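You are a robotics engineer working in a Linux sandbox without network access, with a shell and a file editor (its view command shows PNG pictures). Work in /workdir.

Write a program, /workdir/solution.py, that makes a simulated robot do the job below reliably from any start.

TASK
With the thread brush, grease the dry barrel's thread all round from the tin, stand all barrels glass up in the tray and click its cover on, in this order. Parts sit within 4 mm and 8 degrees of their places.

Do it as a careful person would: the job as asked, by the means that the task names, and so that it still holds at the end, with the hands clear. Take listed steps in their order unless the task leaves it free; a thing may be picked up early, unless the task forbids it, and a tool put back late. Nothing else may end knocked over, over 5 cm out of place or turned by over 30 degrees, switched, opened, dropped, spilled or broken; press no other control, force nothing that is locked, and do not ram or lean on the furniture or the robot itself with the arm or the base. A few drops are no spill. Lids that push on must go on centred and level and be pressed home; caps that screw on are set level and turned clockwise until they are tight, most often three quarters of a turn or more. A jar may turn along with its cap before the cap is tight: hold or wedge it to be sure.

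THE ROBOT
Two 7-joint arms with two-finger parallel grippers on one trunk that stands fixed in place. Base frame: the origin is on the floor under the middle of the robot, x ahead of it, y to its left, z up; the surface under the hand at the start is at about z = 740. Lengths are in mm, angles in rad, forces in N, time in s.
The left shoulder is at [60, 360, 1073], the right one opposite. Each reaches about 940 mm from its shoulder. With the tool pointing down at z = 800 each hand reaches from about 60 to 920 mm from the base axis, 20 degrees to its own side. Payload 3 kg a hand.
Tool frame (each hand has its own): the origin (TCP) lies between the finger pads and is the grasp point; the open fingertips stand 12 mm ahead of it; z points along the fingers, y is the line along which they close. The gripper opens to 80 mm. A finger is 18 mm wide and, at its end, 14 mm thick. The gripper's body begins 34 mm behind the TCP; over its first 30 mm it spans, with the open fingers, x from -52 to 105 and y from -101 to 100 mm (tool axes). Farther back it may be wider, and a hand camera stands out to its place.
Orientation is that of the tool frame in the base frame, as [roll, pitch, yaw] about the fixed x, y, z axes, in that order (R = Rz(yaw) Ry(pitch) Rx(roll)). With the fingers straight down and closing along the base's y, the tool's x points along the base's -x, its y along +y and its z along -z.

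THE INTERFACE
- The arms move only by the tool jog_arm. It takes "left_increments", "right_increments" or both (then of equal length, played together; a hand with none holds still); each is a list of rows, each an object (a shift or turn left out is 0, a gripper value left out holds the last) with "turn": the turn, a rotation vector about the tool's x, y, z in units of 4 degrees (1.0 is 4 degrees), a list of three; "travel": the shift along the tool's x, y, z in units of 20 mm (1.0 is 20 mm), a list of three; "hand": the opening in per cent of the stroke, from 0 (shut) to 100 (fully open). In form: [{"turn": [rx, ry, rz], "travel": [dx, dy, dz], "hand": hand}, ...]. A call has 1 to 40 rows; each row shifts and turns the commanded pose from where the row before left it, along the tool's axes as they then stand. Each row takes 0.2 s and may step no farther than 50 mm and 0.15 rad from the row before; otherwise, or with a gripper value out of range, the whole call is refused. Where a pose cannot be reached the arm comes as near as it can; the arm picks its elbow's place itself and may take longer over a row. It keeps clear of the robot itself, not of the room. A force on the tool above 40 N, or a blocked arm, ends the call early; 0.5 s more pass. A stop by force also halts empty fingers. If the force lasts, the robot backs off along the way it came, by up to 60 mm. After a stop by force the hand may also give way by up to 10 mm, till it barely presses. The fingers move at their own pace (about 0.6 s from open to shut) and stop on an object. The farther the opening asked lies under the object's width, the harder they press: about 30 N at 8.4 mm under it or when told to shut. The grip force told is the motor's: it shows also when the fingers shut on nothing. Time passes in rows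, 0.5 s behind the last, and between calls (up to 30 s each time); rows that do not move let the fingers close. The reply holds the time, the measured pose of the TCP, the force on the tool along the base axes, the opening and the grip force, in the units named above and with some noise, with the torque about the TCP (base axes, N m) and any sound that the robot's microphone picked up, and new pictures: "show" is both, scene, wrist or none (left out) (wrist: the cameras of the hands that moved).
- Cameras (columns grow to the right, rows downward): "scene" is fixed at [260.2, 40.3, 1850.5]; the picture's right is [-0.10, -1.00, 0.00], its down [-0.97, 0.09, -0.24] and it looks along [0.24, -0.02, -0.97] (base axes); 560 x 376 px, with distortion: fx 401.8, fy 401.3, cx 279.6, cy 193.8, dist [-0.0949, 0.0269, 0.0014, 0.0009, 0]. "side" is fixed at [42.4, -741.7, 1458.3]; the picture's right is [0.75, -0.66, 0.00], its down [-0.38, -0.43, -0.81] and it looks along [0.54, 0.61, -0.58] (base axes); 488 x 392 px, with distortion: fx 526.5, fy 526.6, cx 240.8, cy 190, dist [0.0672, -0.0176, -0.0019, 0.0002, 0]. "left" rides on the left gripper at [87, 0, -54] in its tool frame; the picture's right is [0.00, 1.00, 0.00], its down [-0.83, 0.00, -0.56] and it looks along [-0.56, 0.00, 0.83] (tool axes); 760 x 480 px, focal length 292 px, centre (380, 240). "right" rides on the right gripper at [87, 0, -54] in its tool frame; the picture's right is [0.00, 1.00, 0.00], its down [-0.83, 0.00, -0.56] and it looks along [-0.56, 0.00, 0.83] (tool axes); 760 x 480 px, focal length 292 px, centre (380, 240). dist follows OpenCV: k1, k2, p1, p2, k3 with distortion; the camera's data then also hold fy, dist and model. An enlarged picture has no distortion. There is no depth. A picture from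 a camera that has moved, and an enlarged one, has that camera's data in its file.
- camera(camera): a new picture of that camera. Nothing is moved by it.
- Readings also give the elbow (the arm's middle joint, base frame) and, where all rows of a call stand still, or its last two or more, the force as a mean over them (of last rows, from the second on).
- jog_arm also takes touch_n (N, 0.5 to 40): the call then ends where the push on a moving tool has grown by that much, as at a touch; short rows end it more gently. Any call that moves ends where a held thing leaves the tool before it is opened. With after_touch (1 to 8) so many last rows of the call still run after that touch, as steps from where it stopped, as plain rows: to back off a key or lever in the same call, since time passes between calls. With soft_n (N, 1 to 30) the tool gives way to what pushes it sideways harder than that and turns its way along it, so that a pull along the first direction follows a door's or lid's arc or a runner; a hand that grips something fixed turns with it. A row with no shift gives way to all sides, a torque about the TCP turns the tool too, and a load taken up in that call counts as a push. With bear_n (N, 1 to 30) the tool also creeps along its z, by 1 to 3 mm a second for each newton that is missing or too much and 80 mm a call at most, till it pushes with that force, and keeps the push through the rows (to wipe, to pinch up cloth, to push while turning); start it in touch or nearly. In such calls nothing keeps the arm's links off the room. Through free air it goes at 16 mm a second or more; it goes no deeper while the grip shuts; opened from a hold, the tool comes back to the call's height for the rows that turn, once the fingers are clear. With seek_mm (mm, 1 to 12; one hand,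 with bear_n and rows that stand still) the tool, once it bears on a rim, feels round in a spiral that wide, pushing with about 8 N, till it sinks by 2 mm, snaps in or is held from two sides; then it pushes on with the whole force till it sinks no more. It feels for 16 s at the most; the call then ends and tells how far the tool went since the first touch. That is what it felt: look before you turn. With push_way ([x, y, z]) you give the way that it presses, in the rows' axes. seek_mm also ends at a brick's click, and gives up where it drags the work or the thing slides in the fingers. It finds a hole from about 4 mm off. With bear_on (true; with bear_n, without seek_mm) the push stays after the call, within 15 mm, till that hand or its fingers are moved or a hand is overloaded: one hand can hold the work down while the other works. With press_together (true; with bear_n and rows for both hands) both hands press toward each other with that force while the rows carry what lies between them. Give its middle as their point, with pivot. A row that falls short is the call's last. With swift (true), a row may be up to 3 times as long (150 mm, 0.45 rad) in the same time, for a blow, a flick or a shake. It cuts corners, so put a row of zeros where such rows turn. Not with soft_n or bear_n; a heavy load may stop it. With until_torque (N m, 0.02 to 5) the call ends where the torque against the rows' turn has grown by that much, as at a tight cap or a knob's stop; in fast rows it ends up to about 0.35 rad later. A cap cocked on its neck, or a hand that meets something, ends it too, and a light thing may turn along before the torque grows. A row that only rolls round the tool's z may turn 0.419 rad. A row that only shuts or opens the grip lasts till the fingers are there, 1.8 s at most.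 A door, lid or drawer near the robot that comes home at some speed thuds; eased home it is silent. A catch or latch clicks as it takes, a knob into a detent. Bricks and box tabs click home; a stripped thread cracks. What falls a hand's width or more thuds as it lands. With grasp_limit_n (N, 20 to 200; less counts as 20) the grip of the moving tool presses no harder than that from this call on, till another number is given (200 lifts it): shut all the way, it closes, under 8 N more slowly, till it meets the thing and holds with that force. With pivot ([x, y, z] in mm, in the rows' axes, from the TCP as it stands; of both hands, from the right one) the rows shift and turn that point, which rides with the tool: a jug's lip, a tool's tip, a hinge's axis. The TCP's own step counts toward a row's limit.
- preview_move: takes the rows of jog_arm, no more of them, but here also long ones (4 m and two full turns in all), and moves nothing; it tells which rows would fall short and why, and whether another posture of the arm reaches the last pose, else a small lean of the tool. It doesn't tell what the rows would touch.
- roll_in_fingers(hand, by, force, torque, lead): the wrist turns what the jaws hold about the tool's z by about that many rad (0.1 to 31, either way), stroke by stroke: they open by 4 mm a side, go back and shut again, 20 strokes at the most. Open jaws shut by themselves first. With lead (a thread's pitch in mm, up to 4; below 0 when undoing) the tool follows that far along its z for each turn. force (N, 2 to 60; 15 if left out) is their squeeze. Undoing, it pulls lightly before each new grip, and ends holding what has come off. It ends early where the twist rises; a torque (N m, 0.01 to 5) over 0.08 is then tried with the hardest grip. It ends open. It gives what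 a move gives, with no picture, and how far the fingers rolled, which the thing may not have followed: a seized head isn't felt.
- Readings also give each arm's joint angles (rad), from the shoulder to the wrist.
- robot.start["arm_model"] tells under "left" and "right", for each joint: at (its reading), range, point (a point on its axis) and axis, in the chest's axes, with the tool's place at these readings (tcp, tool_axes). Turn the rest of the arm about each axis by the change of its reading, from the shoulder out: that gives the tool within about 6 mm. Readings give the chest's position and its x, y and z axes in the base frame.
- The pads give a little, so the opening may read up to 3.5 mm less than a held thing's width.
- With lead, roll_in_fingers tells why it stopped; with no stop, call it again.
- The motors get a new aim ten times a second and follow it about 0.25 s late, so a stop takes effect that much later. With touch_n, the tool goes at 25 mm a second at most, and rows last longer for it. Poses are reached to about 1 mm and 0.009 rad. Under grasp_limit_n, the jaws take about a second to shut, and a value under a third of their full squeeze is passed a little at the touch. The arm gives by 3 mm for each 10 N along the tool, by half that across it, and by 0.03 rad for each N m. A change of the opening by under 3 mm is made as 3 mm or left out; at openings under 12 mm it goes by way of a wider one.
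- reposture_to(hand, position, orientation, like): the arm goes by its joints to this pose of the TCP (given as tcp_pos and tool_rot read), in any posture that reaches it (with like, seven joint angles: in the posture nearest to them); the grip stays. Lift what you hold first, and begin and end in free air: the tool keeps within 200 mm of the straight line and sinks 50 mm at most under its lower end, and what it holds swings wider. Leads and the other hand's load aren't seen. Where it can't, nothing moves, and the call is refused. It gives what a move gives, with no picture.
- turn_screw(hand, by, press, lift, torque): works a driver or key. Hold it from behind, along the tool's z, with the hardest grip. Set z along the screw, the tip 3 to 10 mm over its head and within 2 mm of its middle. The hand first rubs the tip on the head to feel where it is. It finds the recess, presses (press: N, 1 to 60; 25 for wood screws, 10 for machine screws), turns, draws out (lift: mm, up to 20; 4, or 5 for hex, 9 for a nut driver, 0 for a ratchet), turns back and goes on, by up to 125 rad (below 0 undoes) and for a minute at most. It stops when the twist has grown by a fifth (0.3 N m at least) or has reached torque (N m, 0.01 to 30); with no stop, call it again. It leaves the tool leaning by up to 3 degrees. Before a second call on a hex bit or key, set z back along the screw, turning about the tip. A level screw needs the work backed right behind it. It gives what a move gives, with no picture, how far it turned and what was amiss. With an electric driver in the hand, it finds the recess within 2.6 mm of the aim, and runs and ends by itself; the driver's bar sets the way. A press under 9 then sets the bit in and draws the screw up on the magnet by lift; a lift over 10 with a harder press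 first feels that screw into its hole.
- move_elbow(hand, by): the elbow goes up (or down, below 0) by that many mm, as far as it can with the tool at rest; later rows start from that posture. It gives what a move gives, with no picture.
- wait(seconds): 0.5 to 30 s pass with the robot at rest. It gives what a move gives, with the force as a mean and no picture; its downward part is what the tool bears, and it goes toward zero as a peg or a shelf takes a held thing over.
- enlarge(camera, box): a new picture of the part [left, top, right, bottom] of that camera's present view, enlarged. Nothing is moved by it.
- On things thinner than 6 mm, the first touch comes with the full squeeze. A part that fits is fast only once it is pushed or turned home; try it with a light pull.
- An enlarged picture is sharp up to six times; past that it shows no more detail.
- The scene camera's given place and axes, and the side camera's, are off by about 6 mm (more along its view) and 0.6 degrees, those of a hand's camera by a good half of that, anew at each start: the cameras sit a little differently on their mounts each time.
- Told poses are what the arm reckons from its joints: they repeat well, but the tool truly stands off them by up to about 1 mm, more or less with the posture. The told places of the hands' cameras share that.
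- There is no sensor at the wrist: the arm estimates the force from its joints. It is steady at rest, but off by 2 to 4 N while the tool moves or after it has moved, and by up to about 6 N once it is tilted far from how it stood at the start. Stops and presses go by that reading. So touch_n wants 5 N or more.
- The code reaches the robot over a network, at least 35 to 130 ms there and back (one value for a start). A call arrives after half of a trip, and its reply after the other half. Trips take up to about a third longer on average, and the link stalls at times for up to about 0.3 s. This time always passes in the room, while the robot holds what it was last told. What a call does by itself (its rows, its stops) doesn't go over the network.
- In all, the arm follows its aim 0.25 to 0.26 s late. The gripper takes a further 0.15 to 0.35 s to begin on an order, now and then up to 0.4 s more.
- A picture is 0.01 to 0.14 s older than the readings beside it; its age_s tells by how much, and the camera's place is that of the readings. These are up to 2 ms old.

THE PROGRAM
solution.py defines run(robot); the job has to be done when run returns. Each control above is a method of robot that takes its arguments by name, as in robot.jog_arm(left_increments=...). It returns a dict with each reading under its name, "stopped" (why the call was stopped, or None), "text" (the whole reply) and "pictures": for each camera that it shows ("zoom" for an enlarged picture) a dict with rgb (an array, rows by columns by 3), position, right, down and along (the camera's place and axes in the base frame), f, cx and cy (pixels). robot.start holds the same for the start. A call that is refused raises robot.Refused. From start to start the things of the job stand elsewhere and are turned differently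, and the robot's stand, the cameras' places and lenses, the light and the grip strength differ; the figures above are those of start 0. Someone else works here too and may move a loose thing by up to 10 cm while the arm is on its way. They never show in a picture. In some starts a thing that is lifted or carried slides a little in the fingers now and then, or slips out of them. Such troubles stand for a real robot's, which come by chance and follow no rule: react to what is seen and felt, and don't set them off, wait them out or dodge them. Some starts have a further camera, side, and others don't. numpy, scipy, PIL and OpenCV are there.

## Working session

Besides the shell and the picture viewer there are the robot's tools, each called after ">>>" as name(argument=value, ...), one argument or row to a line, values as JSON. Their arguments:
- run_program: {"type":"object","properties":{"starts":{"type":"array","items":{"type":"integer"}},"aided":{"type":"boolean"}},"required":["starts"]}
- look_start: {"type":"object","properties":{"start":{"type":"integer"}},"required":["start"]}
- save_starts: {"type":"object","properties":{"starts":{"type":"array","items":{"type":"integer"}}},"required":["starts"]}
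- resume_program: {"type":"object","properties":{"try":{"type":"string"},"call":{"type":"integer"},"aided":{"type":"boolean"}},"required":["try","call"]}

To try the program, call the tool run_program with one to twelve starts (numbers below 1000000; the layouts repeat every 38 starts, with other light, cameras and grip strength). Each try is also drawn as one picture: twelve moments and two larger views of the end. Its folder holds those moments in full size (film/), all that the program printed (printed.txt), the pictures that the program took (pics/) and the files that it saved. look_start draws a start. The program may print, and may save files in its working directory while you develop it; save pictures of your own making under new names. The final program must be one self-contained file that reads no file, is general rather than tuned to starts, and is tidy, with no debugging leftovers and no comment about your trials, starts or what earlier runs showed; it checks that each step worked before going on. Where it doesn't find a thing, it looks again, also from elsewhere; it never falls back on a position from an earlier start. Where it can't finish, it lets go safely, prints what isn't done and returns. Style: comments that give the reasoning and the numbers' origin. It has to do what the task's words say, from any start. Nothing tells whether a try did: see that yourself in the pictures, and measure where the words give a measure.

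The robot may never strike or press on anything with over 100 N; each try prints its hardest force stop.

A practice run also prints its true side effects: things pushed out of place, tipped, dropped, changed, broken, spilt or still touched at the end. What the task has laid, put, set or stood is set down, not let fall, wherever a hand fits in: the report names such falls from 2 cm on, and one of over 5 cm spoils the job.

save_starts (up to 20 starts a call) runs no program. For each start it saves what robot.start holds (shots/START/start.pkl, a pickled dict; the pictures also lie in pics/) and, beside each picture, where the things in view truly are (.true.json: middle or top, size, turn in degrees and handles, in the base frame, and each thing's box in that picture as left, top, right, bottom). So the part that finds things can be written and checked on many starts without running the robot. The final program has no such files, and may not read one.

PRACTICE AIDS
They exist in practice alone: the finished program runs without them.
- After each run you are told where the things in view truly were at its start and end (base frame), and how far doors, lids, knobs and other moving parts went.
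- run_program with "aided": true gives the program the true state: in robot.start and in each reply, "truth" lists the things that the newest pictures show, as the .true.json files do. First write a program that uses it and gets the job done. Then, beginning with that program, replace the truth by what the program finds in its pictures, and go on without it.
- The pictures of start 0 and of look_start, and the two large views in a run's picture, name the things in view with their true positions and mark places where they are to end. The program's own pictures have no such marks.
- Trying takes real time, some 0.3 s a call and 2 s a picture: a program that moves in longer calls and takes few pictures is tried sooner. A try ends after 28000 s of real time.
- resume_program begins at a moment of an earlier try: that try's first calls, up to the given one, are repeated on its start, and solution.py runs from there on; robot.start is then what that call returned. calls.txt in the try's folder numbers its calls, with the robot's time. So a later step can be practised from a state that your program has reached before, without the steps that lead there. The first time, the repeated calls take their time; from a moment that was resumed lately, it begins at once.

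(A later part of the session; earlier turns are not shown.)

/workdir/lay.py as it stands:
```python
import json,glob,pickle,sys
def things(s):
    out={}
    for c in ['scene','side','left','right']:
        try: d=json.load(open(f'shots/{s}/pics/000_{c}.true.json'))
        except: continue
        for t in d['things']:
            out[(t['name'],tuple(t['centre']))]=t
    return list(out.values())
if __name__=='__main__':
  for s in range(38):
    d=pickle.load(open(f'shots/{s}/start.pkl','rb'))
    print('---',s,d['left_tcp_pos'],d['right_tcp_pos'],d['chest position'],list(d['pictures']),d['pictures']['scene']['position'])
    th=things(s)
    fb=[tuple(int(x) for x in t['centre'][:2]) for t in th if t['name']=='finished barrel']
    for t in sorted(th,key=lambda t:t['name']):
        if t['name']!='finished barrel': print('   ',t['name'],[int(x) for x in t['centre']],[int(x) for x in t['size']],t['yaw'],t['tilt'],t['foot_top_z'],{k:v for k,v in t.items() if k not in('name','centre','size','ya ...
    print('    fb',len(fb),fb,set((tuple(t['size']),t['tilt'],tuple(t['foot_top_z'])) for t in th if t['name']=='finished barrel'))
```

```bash
cd /workdir; cat > lib0.py <<'E'
import numpy as np, pickle, time
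from scipy.spatial.transform import Rotation as Rot
from PIL import Image
def rpy(r): return Rot.from_euler('xyz', r).as_matrix()
DOWN=np.array([[-1.,0,0],[0,1,0],[0,0,-1]])
def Rz(a): return Rot.from_rotvec([0,0,a]).as_matrix()
def Ry(a): return Rot.from_rotvec([0,a,0]).as_matrix()
def Rx(a): return Rot.from_rotvec([a,0,0]).as_matrix()
class Bot:
    def __init__(s,robot):
        s.r=robot; s.last=dict(robot.start); s.n=0
        s.cmd={h:s.pose(h) for h in('left','right')}
    def pose(s,h): return np.array(s.last[h+'_tcp_pos'],float), rpy(s.last[h+'_tool_rot'])
    def rows(s,h,p1,R1,hand=None,step=40,astep=0.13,start=None):
        p0,R0=start or s.pose(h)
        rv=Rot.from_matrix(R0.T@R1).as_rotvec()
        n=int(max(1,np.ceil(np.linalg.norm(p1-p0)/step),np.ceil(np.linalg.norm(rv)/astep)))
        out=[];R=R0
        for i in range(n):
            row={'travel':(R.T@(p1-p0)/n/20).tolist(),'turn':(np.degrees(rv/n)/4).tolist()}
            if hand is not None: row['hand']=hand
            out.append(row); R=R@Rot.from_rotvec(rv/n).as_matrix()
        return out
    def jog(s,h,rows,**k):
        r=s.r.jog_arm(**{h+'_increments':rows},**k); s.last.update(r); return r
    def go(s,h,p,R=None,hand=None,step=40,**k):
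        p=np.array(p,float)
        if R is None: R=s.pose(h)[1]
        rows=s.rows(h,p,R,hand,step)
        while rows:
            r=s.jog(h,rows[:40],**k); rows=rows[40:]
            if r['stopped']: break
        q,Q=s.pose(h)
        print('go',h,np.round(p,1),'err',np.round(q-p,1),np.round(Rot.from_matrix(Q@R.T).as_rotvec(),3),r['stopped'],'F',r[h+'_wrist_force'],'w',r[h+'_gripper_width'],'t',r['t'])
        return r
    def zoom(s,cam,box):
        return s.r.enlarge(camera=cam,box=[int(b) for b in box])
def project(c,P):
    d=np.array(P,float)-c['position']
    z=d@c['along']
    return np.stack([c['cx']+c['f']*(d@c['right'])/z, c['cy']+c['f']*(d@c['down'])/z],-1)
E
cat > solution.py <<'E'
exec(open('/workdir/lib0.py').read())
def run(robot):
    b=Bot(robot)
    print(robot.start.get('truth'))
    def look(h,target,back,up,yaw=0,half=45,pitch=0):
        R=Rz(yaw)@DOWN@Ry(pitch)
        t=np.array(target,float)
        cam=t+Rz(yaw)@np.array([-back,0,up])
        p=cam-R@np.array([87,0,-54.])
        b.go(h,p,R)
        r=robot.camera(camera=h); c=r['pictures'][h]
        u=project(c,t); w=half*c['f']/((t-c['position'])@c['along'])
        z=b.zoom(h,[max(0,u[0]-w*1.3),max(0,u[1]-w),min(760,u[0]+w*1.3),min(480,u[1]+w)])
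        print({k:(v if k!='rgb' else v.shape) for k,v in z['pictures']['zoom'].items()})
        return r
    r=look('right',(692,-39,770),130,150,half=30)
    print(r['text'])
    look('right',(499,26,770),130,150,half=30)
    look('right',(590,-45,770),100,180,half=80)
    look('right',(517,-193,770),100,150,half=40)
    look('right',(420,-95,770),100,150,half=90)
    look('right',(420,-10,770),100,150,half=30)
    look('right',(575,-422,770),140,160,half=90)
    b.go('right',(600,-200,1050),DOWN)
    r=look('right',(800,60,870),250,250,half=170)
    b.go('right',(450,-300,1050),DOWN)
    r=b.jog('right',[{}],show='both'); print(r['text'])
    robot.enlarge(camera='scene',box=[150,20,330,130])
    robot.enlarge(camera='side',box=[120,200,270,310])
    robot.enlarge(camera='side',box=[280,270,430,390])
E
```

```text
(no output)
```

>>> run_program(
  starts=[0],
  aided=true,
)

```text
start 0: the program ran to its end; ended at 27 s after 30 calls; force stops 0; side effects: none; picture: runs/004_start0/film.png
truly, at the start (base frame, mm): thread brush middle [420.0, -95.0, 774.0], turned 90.0 degrees; dry barrel middle [692.0, -39.0, 770.0], turned -128.0 degrees; small blister tray middle [590.0, -45.0, 763.0], turned -90.0 degrees; finished barrel middle [427.0, 76.0, 770.0], turned 19.0 degrees; finished barrel middle [493.0, 280.0, 770.0], turned -170.0 degrees; finished barrel middle [499.0, 26.0, 770.0], turned -10.0 degrees; finished barrel middle [677.0, 278.0, 770.0], turned -40.0 degrees; finished barrel middle [476.0, -104.0, 770.0], turned -99.0 degrees; finished barrel middle [708.0, 184.0, 770.0], turned -34.0 degrees; finished barrel middle [586.0, 253.0, 770.0], turned -30.0 degrees; small clear cover middle [575.0, -422.0, 762.0], turned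 80.0 degrees; grease tin middle [517.0, -193.0, 762.0], turned -81.0 degrees; lot hole plate middle [575.0, 165.0, 754.0], turned -94.0 degrees; tray leaflet middle [860.0, 80.0, 873.0], turned -96.0 degrees
truly, at the end (base frame, mm): thread brush middle [420.0, -95.0, 774.0], turned 90.0 degrees; dry barrel middle [692.0, -39.0, 770.0], turned -128.0 degrees; small blister tray middle [590.0, -45.0, 763.0], turned -90.0 degrees; finished barrel middle [427.0, 76.0, 770.0], turned 19.0 degrees; finished barrel middle [493.0, 280.0, 770.0], turned -170.0 degrees; finished barrel middle [499.0, 26.0, 770.0], turned -10.0 degrees; finished barrel middle [677.0, 278.0, 770.0], turned -40.0 degrees; finished barrel middle [476.0, -104.0, 770.0], turned -99.0 degrees; finished barrel middle [708.0, 184.0, 770.0], turned -34.0 degrees; finished barrel middle [586.0, 253.0, 770.0], turned -30.0 degrees; small clear cover middle [575.0, -422.0, 762.0], turned 80.0 degrees; grease tin middle [517.0, -193.0, 762.0], turned -81.0 degrees; lot hole plate middle [575.0, 165.0, 754.0], turned -94.0 degrees
 -0.002 -0.   ] None F [0.4, -0.7, -1.3] w 79.9 t 10.4
{'position': array([319.3, -95.9, 919.6]), 'right': array([-0.0011,  1.    , -0.0014]), 'down': array([0.8264, 0.0017, 0.563 ]), 'along': array([ 5.630e-01, -5.000e-04, -8.264e-01]), 'f': 481.9, 'cx': 378.4, 'cy': 244.1, 'age_s': 0.048, 'rgb': (480, 760, 3)}
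go right [407. -10. 866.] err [ 0.3  0.6 -0.5] [-0.006  0.002  0.   ] None F [-0.7, -0.2, -0.4] w 79.9 t 11.9
{'position': array([319.9, -10. , 919.5]), 'right': array([-4.0e-04,  1.0e+00, -5.9e-03]), 'down': array([0.8273, 0.0037, 0.5618]), 'along': array([ 0.5618, -0.0046, -0.8272]), 'f': 1430.9, 'cx': 375.1, 'cy': 249.8, 'age_s': 0.041, 'rgb': (480, 760, 3)}
go right [ 522. -422.  876.] err [ 1.4  0.7 -0.4] [-0.002 -0.     0.004] None F [0.0, 0.2, -0.3] w 79.9 t 15.8
{'position': array([ 436. , -422.4,  929.5]), 'right': array([-0.0036,  1.    , -0.0024]), 'down': array([0.8271, 0.0043, 0.5619]), 'along': array([ 5.619e-01,  1.000e-04, -8.271e-01]), 'f': 560.9, 'cx': 380.0, 'cy': 172.8, 'age_s': 0.043, 'rgb': (480, 760, 3)}
go right [ 600. -200. 1050.] err [-0.5 -2.3  0.7] [0.006 0.    0.001] None F [-0.6, -0.1, -1.1] w 79.9 t 19.0
go right [ 637.   60. 1066.] err [ 0.3  1.  -1.3] [0.    0.002 0.001] None F [0.2, 1.1, -0.3] w 79.9 t 21.1
{'position': array([ 550. ,   59.8, 1119. ]), 'right': array([2.e-04, 1.e+00, 5.e-04]), 'down': array([ 8.278e-01, -4.000e-04,  5.611e-01]), 'along': array([ 5.611e-01,  4.000e-04, -8.278e-01]), 'f': 488.6, 'cx': 380.8, 'cy': 145.5, 'age_s': 0.016, 'rgb': (480, 760, 3)}
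go right [ 450. -300. 1050.] err [0.9 1.2 0.6] [-0.006 -0.     0.001] None F [0.1, 0.8, 0.5] w 79.9 t 24.9
t: 26.5
left_tcp_pos: [585.1, 365.0, 1083.8]
left_tool_rot: [3.141, 0.0, -3.141]
left_wrist_force: [-1.7, 0.3, 0.6]
left_mean force: [-1.74, 0.9, 0.73]
left_moment: [0.08, -0.25, -0.05]
left_gripper_width: 79.9
left_finger_force: 0.1
left_joint angles: [-0.005, -0.077, -0.005, 2.126, 0.0, 1.093, -0.009]
left_elbow: [118.0, 361.0, 1393.8]
right_tcp_pos: [449.8, -299.8, 1051.1]
right_tool_rot: [-3.136, 0.0, -3.141]
right_wrist_force: [0.6, 0.7, 0.1]
right_mean force: [0.17, 0.81, 0.49]
right_moment: [-0.11, 0.11, 0.03]
right_gripper_width: 79.9
right_finger_force: 0.0
right_joint angles: [0.182, -0.447, -0.026, 2.581, -0.019, 1.007, 0.169]
right_elbow: [-1.1, -372.9, 1394.1]
right joints allow a turn about the tool's z of: [2.793, -4.712]
chest position: [0.2, 0.1, 1072.9]
chest axes: [[1.0, 0.0, -0.0001], [0.0, 1.0, 0.0], [0.0001, 0.0, 1.0]]
```

View /workdir/runs/003_start5/pics/000_side.png

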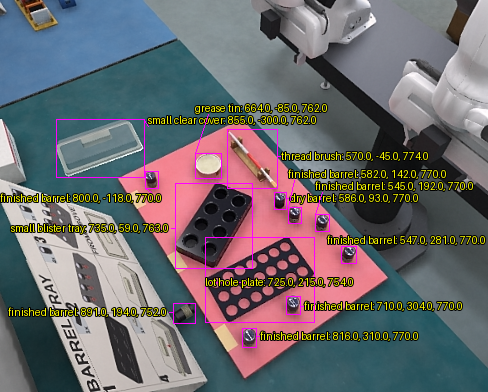

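```bash
cd /workdir; ls runs/004_start0 runs/004_start0/pics; cat runs/004_start0/calls.txt | cut -c1-150 | head -40; grep ^go runs/004_start0/printed.txt; python3 -c "
from PIL import Image
import glob
fs=sorted(glob.glob('runs/004_start0/pics/*zoom*.png'))
print(fs)
for k in range(0,len(fs),4):
    S=Image.new('RGB',(1520,960))
    for i,f in enumerate(fs[k:k+4]): S.paste(Image.open(f),((i%2)*760,(i//2)*480))
    S.save(f'view/z{k//4}.png')
"
```

```text
runs/004_start0:
calls.txt
film
film.png
pics
printed.txt
solution.py

runs/004_start0/pics:
000_left.json
000_left.png
000_right.json
000_right.png
000_scene.json
000_scene.png
000_side.json
000_side.png
002_right.json
002_right.png
003_zoom.json
003_zoom.png
006_right.json
006_right.png
007_zoom.json
007_zoom.png
009_right.json
009_right.png
010_zoom.json
010_zoom.png
012_right.json
012_right.png
013_zoom.json
013_zoom.png
016_right.json
016_right.png
017_zoom.json
017_zoom.png
019_right.json
019_right.png
020_zoom.json
020_zoom.png
023_right.json
023_right.png
024_zoom.json
024_zoom.png
028_right.json
028_right.png
029_zoom.json
029_zoom.png
031_right.json
031_right.png
031_scene.json
031_scene.png
032_zoom.json
032_zoom.png
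033_zoom.json
033_zoom.png
034_zoom.json
034_zoom.png
1 2.5 s jog_arm
2 2.7 s camera
3 2.8 s enlarge
4 5.3 s jog_arm
5 5.4 s camera
6 5.6 s enlarge
7 7.0 s jog_arm
8 7.1 s camera
9 7.2 s enlarge
10 8.8 s jog_arm
11 8.9 s camera
12 9.0 s enlarge
13 10.4 s jog_arm
14 10.5 s camera
15 10.7 s enlarge
16 11.9 s jog_arm
17 12.1 s camera
18 12.2 s enlarge
19 15.8 s jog_arm
20 15.9 s camera
21 16.0 s enlarge
22 19.0 s jog_arm
23 21.1 s jog_arm
24 21.2 s camera
25 21.3 s enlarge
26 24.9 s jog_arm
27 26.5 s jog_arm
28 26.6 s enlarge
29 26.7 s enlarge
30 26.8 s enlarge
go right [649. -39. 866.] err [ 0.  -0.4 -0.6] [ 0.001 -0.    -0.001] None F [-0.6, -0.7, -0.2] w 79.9 t 2.5
go right [456.  26. 866.] err [0.5 0.1 0.7] [ 0.001 -0.    -0.001] None F [-0.9, 0.3, -0.5] w 79.9 t 5.3
go right [577. -45. 896.] err [ 0.3 -0.5  0.1] [-0.001  0.003  0.002] None F [-0.8, 1.0, 0.6] w 79.9 t 7.0
go right [ 504. -193.  866.] err [-0.6 -0.2 -0.7] [ 0.004 -0.002 -0.001] None F [-0.1, 1.5, -1.4] w 79.9 t 8.8
go right [407. -95. 866.] err [-0.6 -0.3 -0.2] [-0.002 -0.002 -0.   ] None F [0.4, -0.7, -1.3] w 79.9 t 10.4
go right [407. -10. 866.] err [ 0.3  0.6 -0.5] [-0.006  0.002  0.   ] None F [-0.7, -0.2, -0.4] w 79.9 t 11.9
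go right [ 522. -422.  876.] err [ 1.4  0.7 -0.4] [-0.002 -0.     0.004] None F [0.0, 0.2, -0.3] w 79.9 t 15.8
go right [ 600. -200. 1050.] err [-0.5 -2.3  0.7] [0.006 0.    0.001] None F [-0.6, -0.1, -1.1] w 79.9 t 19.0
go right [ 637.   60. 1066.] err [ 0.3  1.  -1.3] [0.    0.002 0.001] None F [0.2, 1.1, -0.3] w 79.9 t 21.1
go right [ 450. -300. 1050.] err [0.9 1.2 0.6] [-0.006 -0.     0.001] None F [0.1, 0.8, 0.5] w 79.9 t 24.9
['runs/004_start0/pics/003_zoom.png', 'runs/004_start0/pics/007_zoom.png', 'runs/004_start0/pics/010_zoom.png', 'runs/004_start0/pics/013_zoom.png', 'runs/004_start0/pics/017_zoom.png', 'runs/004_start0/pics/020_zoom.png', 'runs/004_start0/pics/024_zoom.png', 'runs/004_start0/pics/029_zoom.png', 'runs/004_start0/pics/032_zoom.png', 'runs/004_start0/pics/033_zoom.png', 'runs/004_start0/pics/034_zoom.png']
```

View /workdir/view/z0.png

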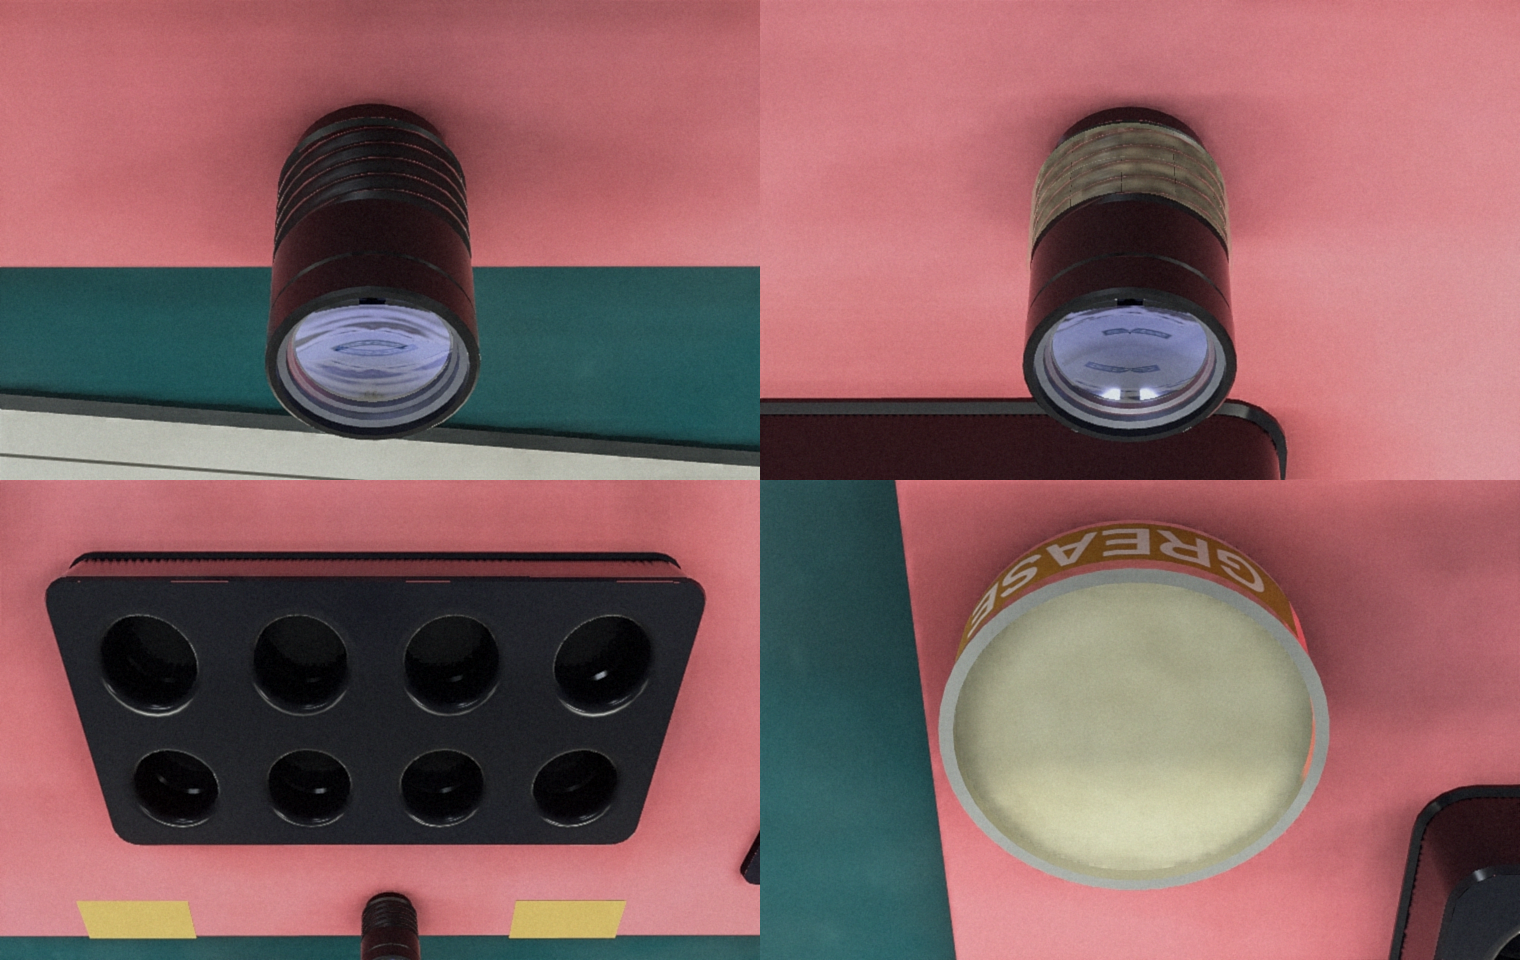

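View /workdir/view/z1.png

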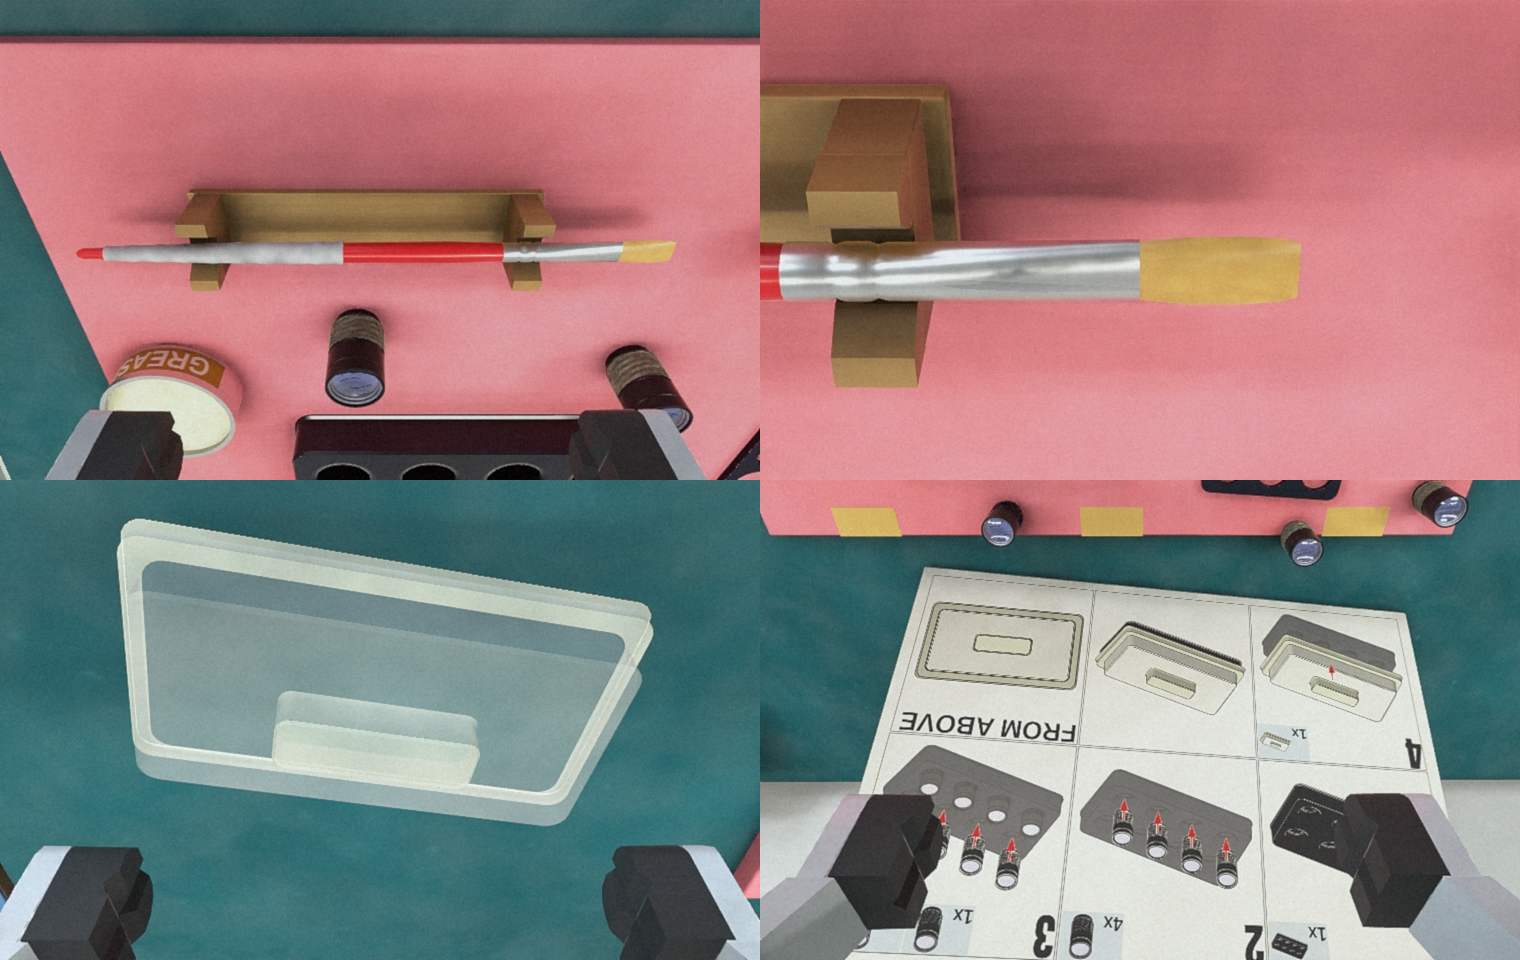

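View /workdir/runs/004_start0/film.png

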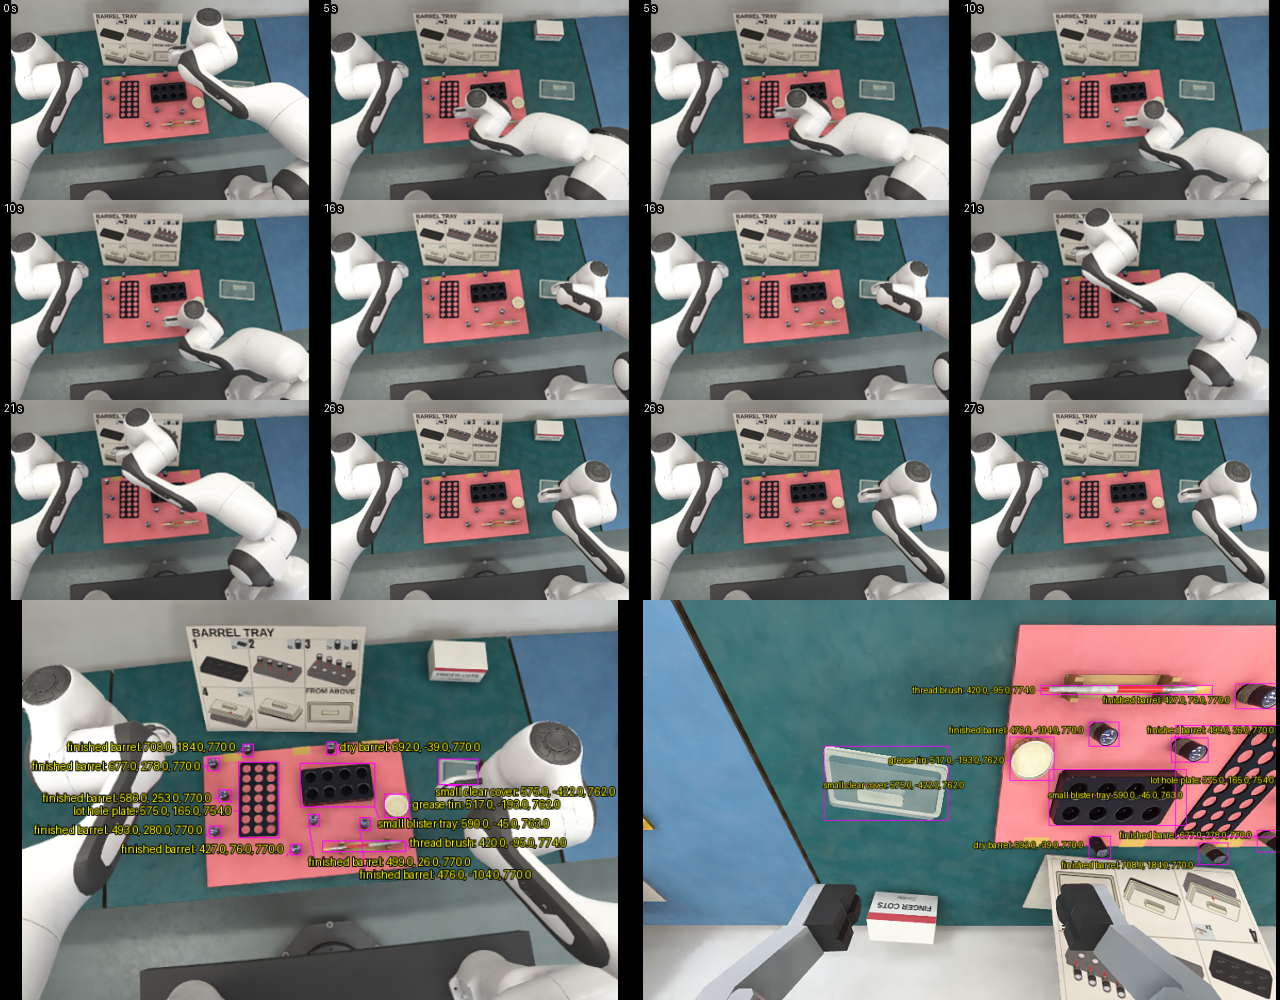

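View /workdir/view/z2.png

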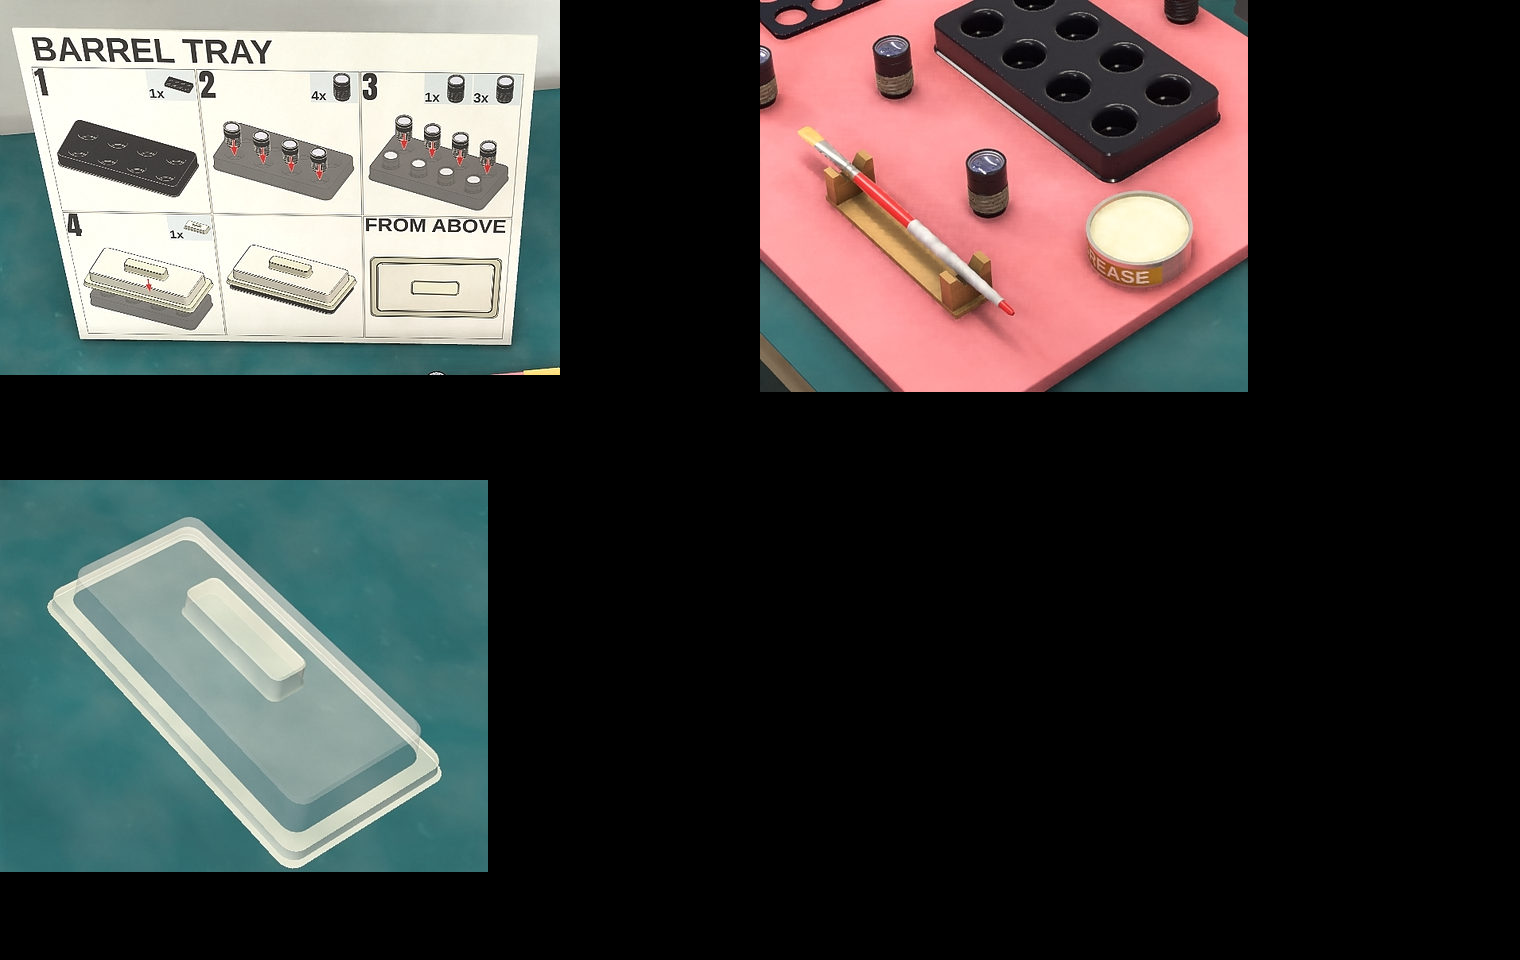

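```bash
cd /workdir
python3 -c "
import pickle,numpy as np
from lay import things
seen=set()
for s in range(38):
    d=pickle.load(open(f'shots/{s}/start.pkl','rb'))
    for c in ('left','right'):
        p=d['pictures'][c]; seen.add((c,p['rgb'].shape,p['f'],p['cx'],p['cy'],'dist' in p))
    th=things(s)
    out=[]
    for t in th:
        x,y,z=t['centre']
        dl=np.hypot(x-60,y-360);dr=np.hypot(x-60,y+360)
        if 'barrel' in t['name'] and (min(dl,dr)>770 or t['tilt']): out.append((t['name'][:3],int(x),int(y),int(z),t['tilt'],t['yaw'],int(dl),int(dr)))
        if t['name']=='dry barrel' and dl>770: out.append(('DRYleft',int(dl),int(dr)))
        if 'cover' in t['name'] and dr>760: out.append(('cover',int(x),int(y),t['yaw'],int(dr)))
        if 'blister' in t['name']:
            a=np.radians(t['yaw']);P=np.array([[u,v] for u in(-66,-22,22,66) for v in(-22,22)])@np.array([[np.cos(a),np.sin(a)],[-np.sin(a),np.cos(a)]])+[x,y]
            L=np.hypot(P[:,0]-60,P[:,1]-360);R=np.hypot(P[:,0]-60,P[:,1]+360)
            out.append(('pock L',int(L.min()),int(L.max()),'R',int(R.min()),int(R.max())))
    print(s,out,[ (t['centre'][:2],t['yaw']) for t in th if 'leaflet' in t['name']])
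print(seen)
"
```

```text
0 [('pock L', 610, 725, 'R', 565, 670)] [([860.0, 80.0], -96.0)]
1 [('pock L', 884, 1003, 'R', 714, 778), ('fin', 787, -88, 770, 0, -14.0, 853, 776), ('fin', 816, 125, 770, 0, -46.0, 791, 898)] []
2 [('pock L', 671, 777, 'R', 661, 763), ('fin', 777, 45, 770, 0, 16.0, 783, 823)] []
3 [('pock L', 750, 876, 'R', 608, 676)] [([905.0, -14.0], -87.0)]
4 [('pock L', 748, 832, 'R', 538, 658), ('fin', 589, 184, 752, 90, -177.0, 557, 758)] []
5 [('pock L', 683, 796, 'R', 728, 861), ('fin', 891, 194, 752, 90, -90.0, 847, 998), ('fin', 800, -118, 770, 0, -75.0, 880, 778), ('cover', 855, -300, -7.0, 797)] []
6 [('pock L', 760, 869, 'R', 716, 805), ('fin', 810, 76, 770, 0, -6.0, 801, 867), ('fin', 840, -20, 770, 0, -175.0, 867, 850)] []
7 [('pock L', 692, 803, 'R', 592, 693)] []
8 [('pock L', 653, 749, 'R', 640, 754)] [([905.0, 111.0], -96.0)]
9 [('DRYleft', 988, 683), ('pock L', 749, 866, 'R', 625, 709)] []
10 [('pock L', 688, 794, 'R', 671, 772), ('fin', 802, 97, 770, 0, 122.0, 787, 871), ('fin', 779, 40, 770, 0, 85.0, 786, 822)] []
11 [('pock L', 638, 773, 'R', 578, 713)] []
12 [('pock L', 651, 769, 'R', 485, 624)] [([846.0, -25.0], -89.0)]
13 [('pock L', 611, 729, 'R', 519, 624)] []
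14 [('dry', 783, 4, 770, 0, -127.0, 805, 809), ('DRYleft', 805, 809), ('pock L', 834, 916, 'R', 679, 790), ('fin', 885, 187, 752, 90, -88.0, 842, 989), ('fin', 804, 110, 770, 0, -140.0, 784, 880), ('cover', 827, -385, -167.0, 767)] []
15 [('pock L', 756, 877, 'R', 703, 839), ('fin', 812, 72, 770, 0, 42.0, 805, 867), ('fin', 901, 55, 770, 0, 85.0, 894, 937), ('fin', 869, 274, 770, 0, -131.0, 813, 1027)] []
16 [('pock L', 786, 900, 'R', 671, 753), ('fin', 827, -51, 770, 0, -131.0, 870, 826), ('fin', 854, 11, 770, 0, -105.0, 867, 876)] []
17 [('pock L', 758, 896, 'R', 631, 766), ('fin', 795, -5, 770, 0, -23.0, 820, 816), ('fin', 845, -8, 770, 0, 44.0, 866, 860)] []
18 [('DRYleft', 778, 651), ('pock L', 868, 988, 'R', 677, 740), ('fin', 852, -157, 770, 0, 57.0, 945, 817), ('fin', 855, 112, 770, 0, -27.0, 832, 924), ('fin', 824, -78, 770, 0, -95.0, 880, 814), ('cover', 802, -552, 141.0, 766)] []
19 [('pock L', 738, 860, 'R', 596, 733)] []
20 [('pock L', 776, 885, 'R', 677, 766), ('fin', 835, -37, 770, 0, -54.0, 870, 839), ('cover', 898, -517, -133.0, 852)] []
21 [('pock L', 727, 829, 'R', 683, 784)] []
22 [('DRYleft', 871, 640), ('pock L', 670, 780, 'R', 598, 701)] []
23 [('pock L', 717, 854, 'R', 640, 692)] []
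24 [('pock L', 857, 958, 'R', 690, 782), ('fin', 830, 67, 770, 0, -44.0, 823, 880)] []
25 [('pock L', 713, 799, 'R', 612, 731)] [([898.0, -133.0], -89.0)]
26 [('pock L', 795, 914, 'R', 637, 712)] [([958.0, -65.0], -89.0)]
27 [('DRYleft', 878, 649), ('pock L', 692, 809, 'R', 588, 680)] [([908.0, -6.0], -99.0)]
28 [('DRYleft', 959, 697), ('pock L', 791, 904, 'R', 674, 756), ('fin', 825, 171, 770, 0, 143.0, 788, 931), ('fin', 833, -206, 770, 0, -48.0, 958, 788), ('fin', 838, -119, 770, 0, -19.0, 913, 814)] []
29 [('pock L', 726, 842, 'R', 722, 803), ('fin', 842, 161, 752, 90, 91.0, 806, 939)] []
30 [('pock L', 788, 923, 'R', 708, 847), ('fin', 845, -243, 770, 0, -9.0, 989, 793), ('fin', 882, 215, 770, 0, 157.0, 834, 1003)] []
31 [('pock L', 717, 824, 'R', 674, 770), ('fin', 794, -38, 770, 0, 38.0, 834, 801)] []
32 [('pock L', 687, 792, 'R', 632, 736)] [([896.0, 40.0], -85.0)]
33 [('pock L', 759, 892, 'R', 567, 705)] []
34 [('pock L', 596, 708, 'R', 635, 739)] []
35 [('DRYleft', 826, 535), ('pock L', 804, 911, 'R', 708, 796), ('fin', 835, 83, 752, 90, 92.0, 823, 892)] []
36 [('pock L', 574, 681, 'R', 558, 675)] [([848.0, 44.0], -91.0)]
37 [('pock L', 584, 694, 'R', 589, 700)] [([887.0, 7.0], -92.0)]
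{('left', (480, 760, 3), 292.1, 380.0, 240.0, False), ('right', (480, 760, 3), 292.1, 380.0, 240.0, False)}
```

```bash
cd /workdir; cat > solution.py <<'E'
exec(open('/workdir/lib0.py').read())
def camR(along,down_hint):
    # tool rotation so that the camera looks along `along`
    a=np.array(along,float);a/=np.linalg.norm(a)
    d=np.array(down_hint,float);d-=a*(a@d);d/=np.linalg.norm(d)
    r=np.cross(d,a)
    C=np.array([[0,1,0],[-0.8272,0,-0.5619],[-0.5619,0,0.8272]]).T
    return np.array([r,d,a]).T@C.T
def run(robot):
    b=Bot(robot)
    b.go('right',(480,-120,930),DOWN)
    R=camR((0,-1,0),(0,0,1))
    b.go('left',(480,300,1050),Rz(-np.pi/2)@DOWN)
    b.go('left',np.array((480,290,985))-R@[87,0,-54],R)
    def shot():
        c=robot.camera(camera='left')['pictures']['left']
        u=project(c,(480,-120,1010))
        b.zoom('left',[u[0]-150,u[1]-95,u[0]+150,u[1]+95])
        print(b.pose('right'))
    shot()
    b.go('right',(480,-120,930),Rz(np.pi/2)@DOWN)
    shot()
    b.go('right',(480,-120,930),Rz(-np.pi/2)@DOWN,hand=30)
    shot()
    b.go('right',(480,-120,930),DOWN,hand=100)
    b.go('left',(480,400,1050),Rz(-np.pi/2)@DOWN)
    b.go('left',(400,400,1050),DOWN)
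    def look(h,target,back,up,yaw=0,half=45,pitch=0):
        R=Rz(yaw)@DOWN@Ry(pitch)
        t=np.array(target,float)
        cam=t+Rz(yaw)@np.array([-back,0,up])
        p=cam-R@np.array([87,0,-54.])
        b.go(h,p,R)
        r=robot.camera(camera=h); c=r['pictures'][h]
        if half:
            u=project(c,t); w=half*c['f']/((t-c['position'])@c['along'])
            z=b.zoom(h,[max(0,u[0]-w*1.58),max(0,u[1]-w),min(760,u[0]+w*1.58),min(480,u[1]+w)])
    for yaw in (0,1.57,-1.57):
        look('right',(590,-45,774),70,170,yaw,half=75 if yaw==0 else 110)
    look('right',(590,-45,774),10,190,0,half=75)
    for yaw in (0,1.57,-1.57):
        look('right',(517,-193,772),80,150,yaw,half=45)
    for yaw in (0,1.57,-1.57):
        look('right',(420,-95,772),80,150,yaw,half=75 if yaw==0 else 115)
    for yaw in (0,1.57,-1.57):
        look('right',(575,-422,760),70,190,yaw-0.17,half=75 if yaw==0 else 115)
    look('right',(575,-422,760),250,150,0,half=70)
    look('right',(499,26,770),200,110,0,half=22)
    look('right',(590,-45,765),200,110,1.57,half=35)
    b.go('right',(500,-300,950),DOWN)
    for th in (0,15,30,45):
      for yaw in (0,np.pi):
        R=Rz(0.3)@Ry(-np.radians(th))@Rz(yaw)@DOWN
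        out=[]
        for d in range(780,920,10):
            p=np.array([60+d*np.cos(.3),-360+d*np.sin(.3),780])
            r=robot.preview_move(right_increments=b.rows('right',p,R,step=100,astep=.3))
            out.append((d,r['text'][:150]))
            if d in(800,880): print(th,yaw,d,r['text'][:600], [k for k in r if k not in b.last])
E
```

```text
(no output)
```

>>> run_program(
  starts=[0],
)

```text
start 0: the program crashed; ended at 44 s after 59 calls; force stops 0; side effects: none; picture: runs/005_start0/film.png
truly, at the start (base frame, mm): thread brush middle [420.0, -95.0, 774.0], turned 90.0 degrees; dry barrel middle [692.0, -39.0, 770.0], turned -128.0 degrees; small blister tray middle [590.0, -45.0, 763.0], turned -90.0 degrees; finished barrel middle [427.0, 76.0, 770.0], turned 19.0 degrees; finished barrel middle [493.0, 280.0, 770.0], turned -170.0 degrees; finished barrel middle [499.0, 26.0, 770.0], turned -10.0 degrees; finished barrel middle [677.0, 278.0, 770.0], turned -40.0 degrees; finished barrel middle [476.0, -104.0, 770.0], turned -99.0 degrees; finished barrel middle [708.0, 184.0, 770.0], turned -34.0 degrees; finished barrel middle [586.0, 253.0, 770.0], turned -30.0 degrees; small clear cover middle [575.0, -422.0, 762.0], turned 80.0 degrees; grease tin middle [517.0, -193.0, 762.0], turned -81.0 degrees; lot hole plate middle [575.0, 165.0, 754.0], turned -94.0 degrees; tray leaflet middle [860.0, 80.0, 873.0], turned -96.0 degrees
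truly, at the end (base frame, mm): thread brush middle [420.0, -95.0, 774.0], turned 90.0 degrees; dry barrel middle [692.0, -39.0, 770.0], turned -128.0 degrees; small blister tray middle [590.0, -45.0, 763.0], turned -90.0 degrees; finished barrel middle [427.0, 76.0, 770.0], turned 19.0 degrees; finished barrel middle [493.0, 280.0, 770.0], turned -170.0 degrees; finished barrel middle [499.0, 26.0, 770.0], turned -10.0 degrees; finished barrel middle [677.0, 278.0, 770.0], turned -40.0 degrees; finished barrel middle [476.0, -104.0, 770.0], turned -99.0 degrees; finished barrel middle [708.0, 184.0, 770.0], turned -34.0 degrees; finished barrel middle [586.0, 253.0, 770.0], turned -30.0 degrees; small clear cover middle [575.0, -422.0, 762.0], turned 80.0 degrees; grease tin middle [517.0, -193.0, 762.0], turned -81.0 degrees; lot hole plate middle [575.0, 165.0, 754.0], turned -94.0 degrees
 -0.    -1.241] None F [0.1, -0.4, 0.3] w 79.6 t 26.3
go right [590. -28. 890.] err [-112.2  -88.7   39.9] [ 1.000e-03 -1.000e-02 -2.811e+00] None F [0.2, -0.2, 0.2] w 79.6 t 27.3
go right [590. -62. 890.] err [-0.4  1.   0. ] [ 0.    -0.005  0.002] None F [0.0, 0.9, -1.3] w 79.6 t 29.1
go right [667. -45. 910.] err [-69.2 -14.6 -17.9] [ 7.000e-03 -1.000e-03 -1.409e+00] None F [0.2, -0.4, -0.8] w 79.6 t 30.3
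go right [ 524. -193.  868.] err [ 73.1 132.2  24.4] [ 7.000e-03 -1.000e-03 -1.402e+00] None F [0.2, 0.3, -1.8] w 79.6 t 31.3
go right [ 517. -186.  868.] err [ 80.2 125.1  24.6] [ 0.008  0.004 -2.972] None F [0.0, 0.5, -1.6] w 79.6 t 32.3
go right [ 517. -200.  868.] err [-1.   0.9  0. ] [ 0.004  0.002 -0.003] None F [0.4, 0.8, -0.6] w 79.6 t 34.2
go right [427. -95. 868.] err [ 77.2 -91.5  -0.2] [-0.01  -0.002 -1.402] None F [-0.6, -0.4, -0.1] w 79.6 t 35.5
go right [420. -88. 868.] err [ 84.  -98.   -0.4] [-1.000e-03 -1.100e-02 -2.963e+00] None F [0.3, 0.2, -0.5] w 79.6 t 36.6
go right [ 420. -102.  868.] err [0.2 0.5 0.6] [-0.003 -0.006 -0.006] None F [-0.1, -0.4, -0.6] w 79.6 t 38.0
go right [ 591.8 -424.9  896. ] err [-136.3  257.7  -22.3] [ 0.007 -0.002 -1.12 ] None F [-0.3, 0.7, -0.2] w 79.6 t 39.5
go right [ 577.9 -405.2  896. ] err [-122.5  238.5  -22.3] [ 0.007  0.005 -2.692] None F [0.0, 0.1, -0.3] w 79.6 t 40.5
go right [ 572.1 -438.8  896. ] err [-112.2  261.8  -21.4] [ 0.    -0.002  0.42 ] None F [-0.2, 0.3, -2.2] w 79.6 t 41.7
go right [ 412. -422.  856.] err [ 46.9 244.1  18.8] [ 1.000e-03 -1.000e-03 -1.318e+00] None F [0.1, 0.6, -1.5] w 79.6 t 42.7
go right [386.  26. 826.] err [  71.2 -200.7   47.7] [ 0.    -0.003 -1.31 ] None F [0.5, -0.5, -1.0] w 79.6 t 43.7
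Traceback (most recent call last):
  File "solution.py", line 48, in run
    look('right',(499,26,770),200,110,0,half=22)
    ~~~~^^^^^^^^^^^^^^^^^^^^^^^^^^^^^^^^^^^^^^^^
  File "solution.py", line 37, in look
    z=b.zoom(h,[max(0,u[0]-w*1.58),max(0,u[1]-w),min(760,u[0]+w*1.58),min(480,u[1]+w)])
  File "<string>", line 37, in zoom
Refused: -325 is not a number from 0 to 480
```

```bash
cd /workdir; head -24 runs/005_start0/printed.txt | cut -c1-200; python3 -c "
from PIL import Image
import glob
fs=sorted(glob.glob('runs/005_start0/pics/*zoom*.png'))
S=Image.new('RGB',(1520,960))
for i,f in enumerate(fs[:4]): S.paste(Image.open(f),((i%2)*760,(i//2)*480))
S.save(f'view/z0.png')
"
```

```text
go right [ 480. -120.  930.] err [-0.5  0.  -1.1] [ 0.001 -0.002 -0.001] None F [0.1, -0.9, 0.1] w 79.9 t 1.6
go left [ 480.  300. 1050.] err [-0.9  0.  -0.3] [ 0.004 -0.004  0.   ] None F [-1.6, 2.0, 2.2] w 79.9 t 4.8
go left [ 480.   196.4 1026.6] err [0.4 0.5 1.4] [-0.007  0.002 -0.007] None F [-1.6, 2.6, 2.7] w 79.9 t 7.0
(array([ 480. , -119.8,  929.4]), array([[-9.99999824e-01,  5.92653451e-04,  3.51238236e-07],
       [ 5.92653555e-04,  9.99999649e-01,  5.92653451e-04],
       [-2.64697796e-23,  5.92653555e-04, -9.99999824e-01]]))
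go right [ 480. -120.  930.] err [ 0.   0.3 -0.8] [-0.002  0.004  0.002] None F [1.2, -0.1, -1.4] w 79.9 t 10.5
(array([ 480. , -119.7,  929.2]), array([[ 0.00179632, -0.99999195, -0.00358905],
       [-0.99999639, -0.00178913, -0.00200644],
       [ 0.002     ,  0.00359264, -0.99999155]]))
go right [ 480. -120.  930.] err [0.  0.7 0.2] [ 0.003 -0.006  0.007] None F [-0.7, 0.3, -0.9] w 23.8 t 18.3
(array([ 480. , -119.3,  930.2]), array([[-0.00720358,  0.99995854,  0.00557087],
       [ 0.99996955,  0.00718672,  0.00304016],
       [ 0.003     ,  0.0055926 , -0.99997986]]))
go right [ 480. -120.  930.] err [-1.4  1.  -0.3] [ 0.004 -0.    -1.241] None F [-0.2, 0.0, 0.2] w 79.6 t 20.1
go left [ 480.  400. 1050.] err [-1.6  0.1  0.2] [-0.005 -0.002  0.007] None F [-1.1, 0.2, 2.5] w 79.9 t 22.3
go left [ 400.  400. 1050.] err [ 0.2 -0.2  0.2] [0.002 0.    0.002] None F [-0.9, 1.2, 1.6] w 79.9 t 25.5
go right [607. -45. 890.] err [-128.5  -72.9   39.9] [ 0.004 -0.    -1.241] None F [0.1, -0.4, 0.3] w 79.6 t 26.3
go right [590. -28. 890.] err [-112.2  -88.7   39.9] [ 1.000e-03 -1.000e-02 -2.811e+00] None F [0.2, -0.2, 0.2] w 79.6 t 27.3
go right [590. -62. 890.] err [-0.4  1.   0. ] [ 0.    -0.005  0.002] None F [0.0, 0.9, -1.3] w 79.6 t 29.1
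go right [667. -45. 910.] err [-69.2 -14.6 -17.9] [ 7.000e-03 -1.000e-03 -1.409e+00] None F [0.2, -0.4, -0.8] w 79.6 t 30.3
go right [ 524. -193.  868.] err [ 73.1 132.2  24.4] [ 7.000e-03 -1.000e-03 -1.402e+00] None F [0.2, 0.3, -1.8] w 79.6 t 31.3
go right [ 517. -186.  868.] err [ 80.2 125.1  24.6] [ 0.008  0.004 -2.972] None F [0.0, 0.5, -1.6] w 79.6 t 32.3
go right [ 517. -200.  868.] err [-1.   0.9  0. ] [ 0.004  0.002 -0.003] None F [0.4, 0.8, -0.6] w 79.6 t 34.2
```

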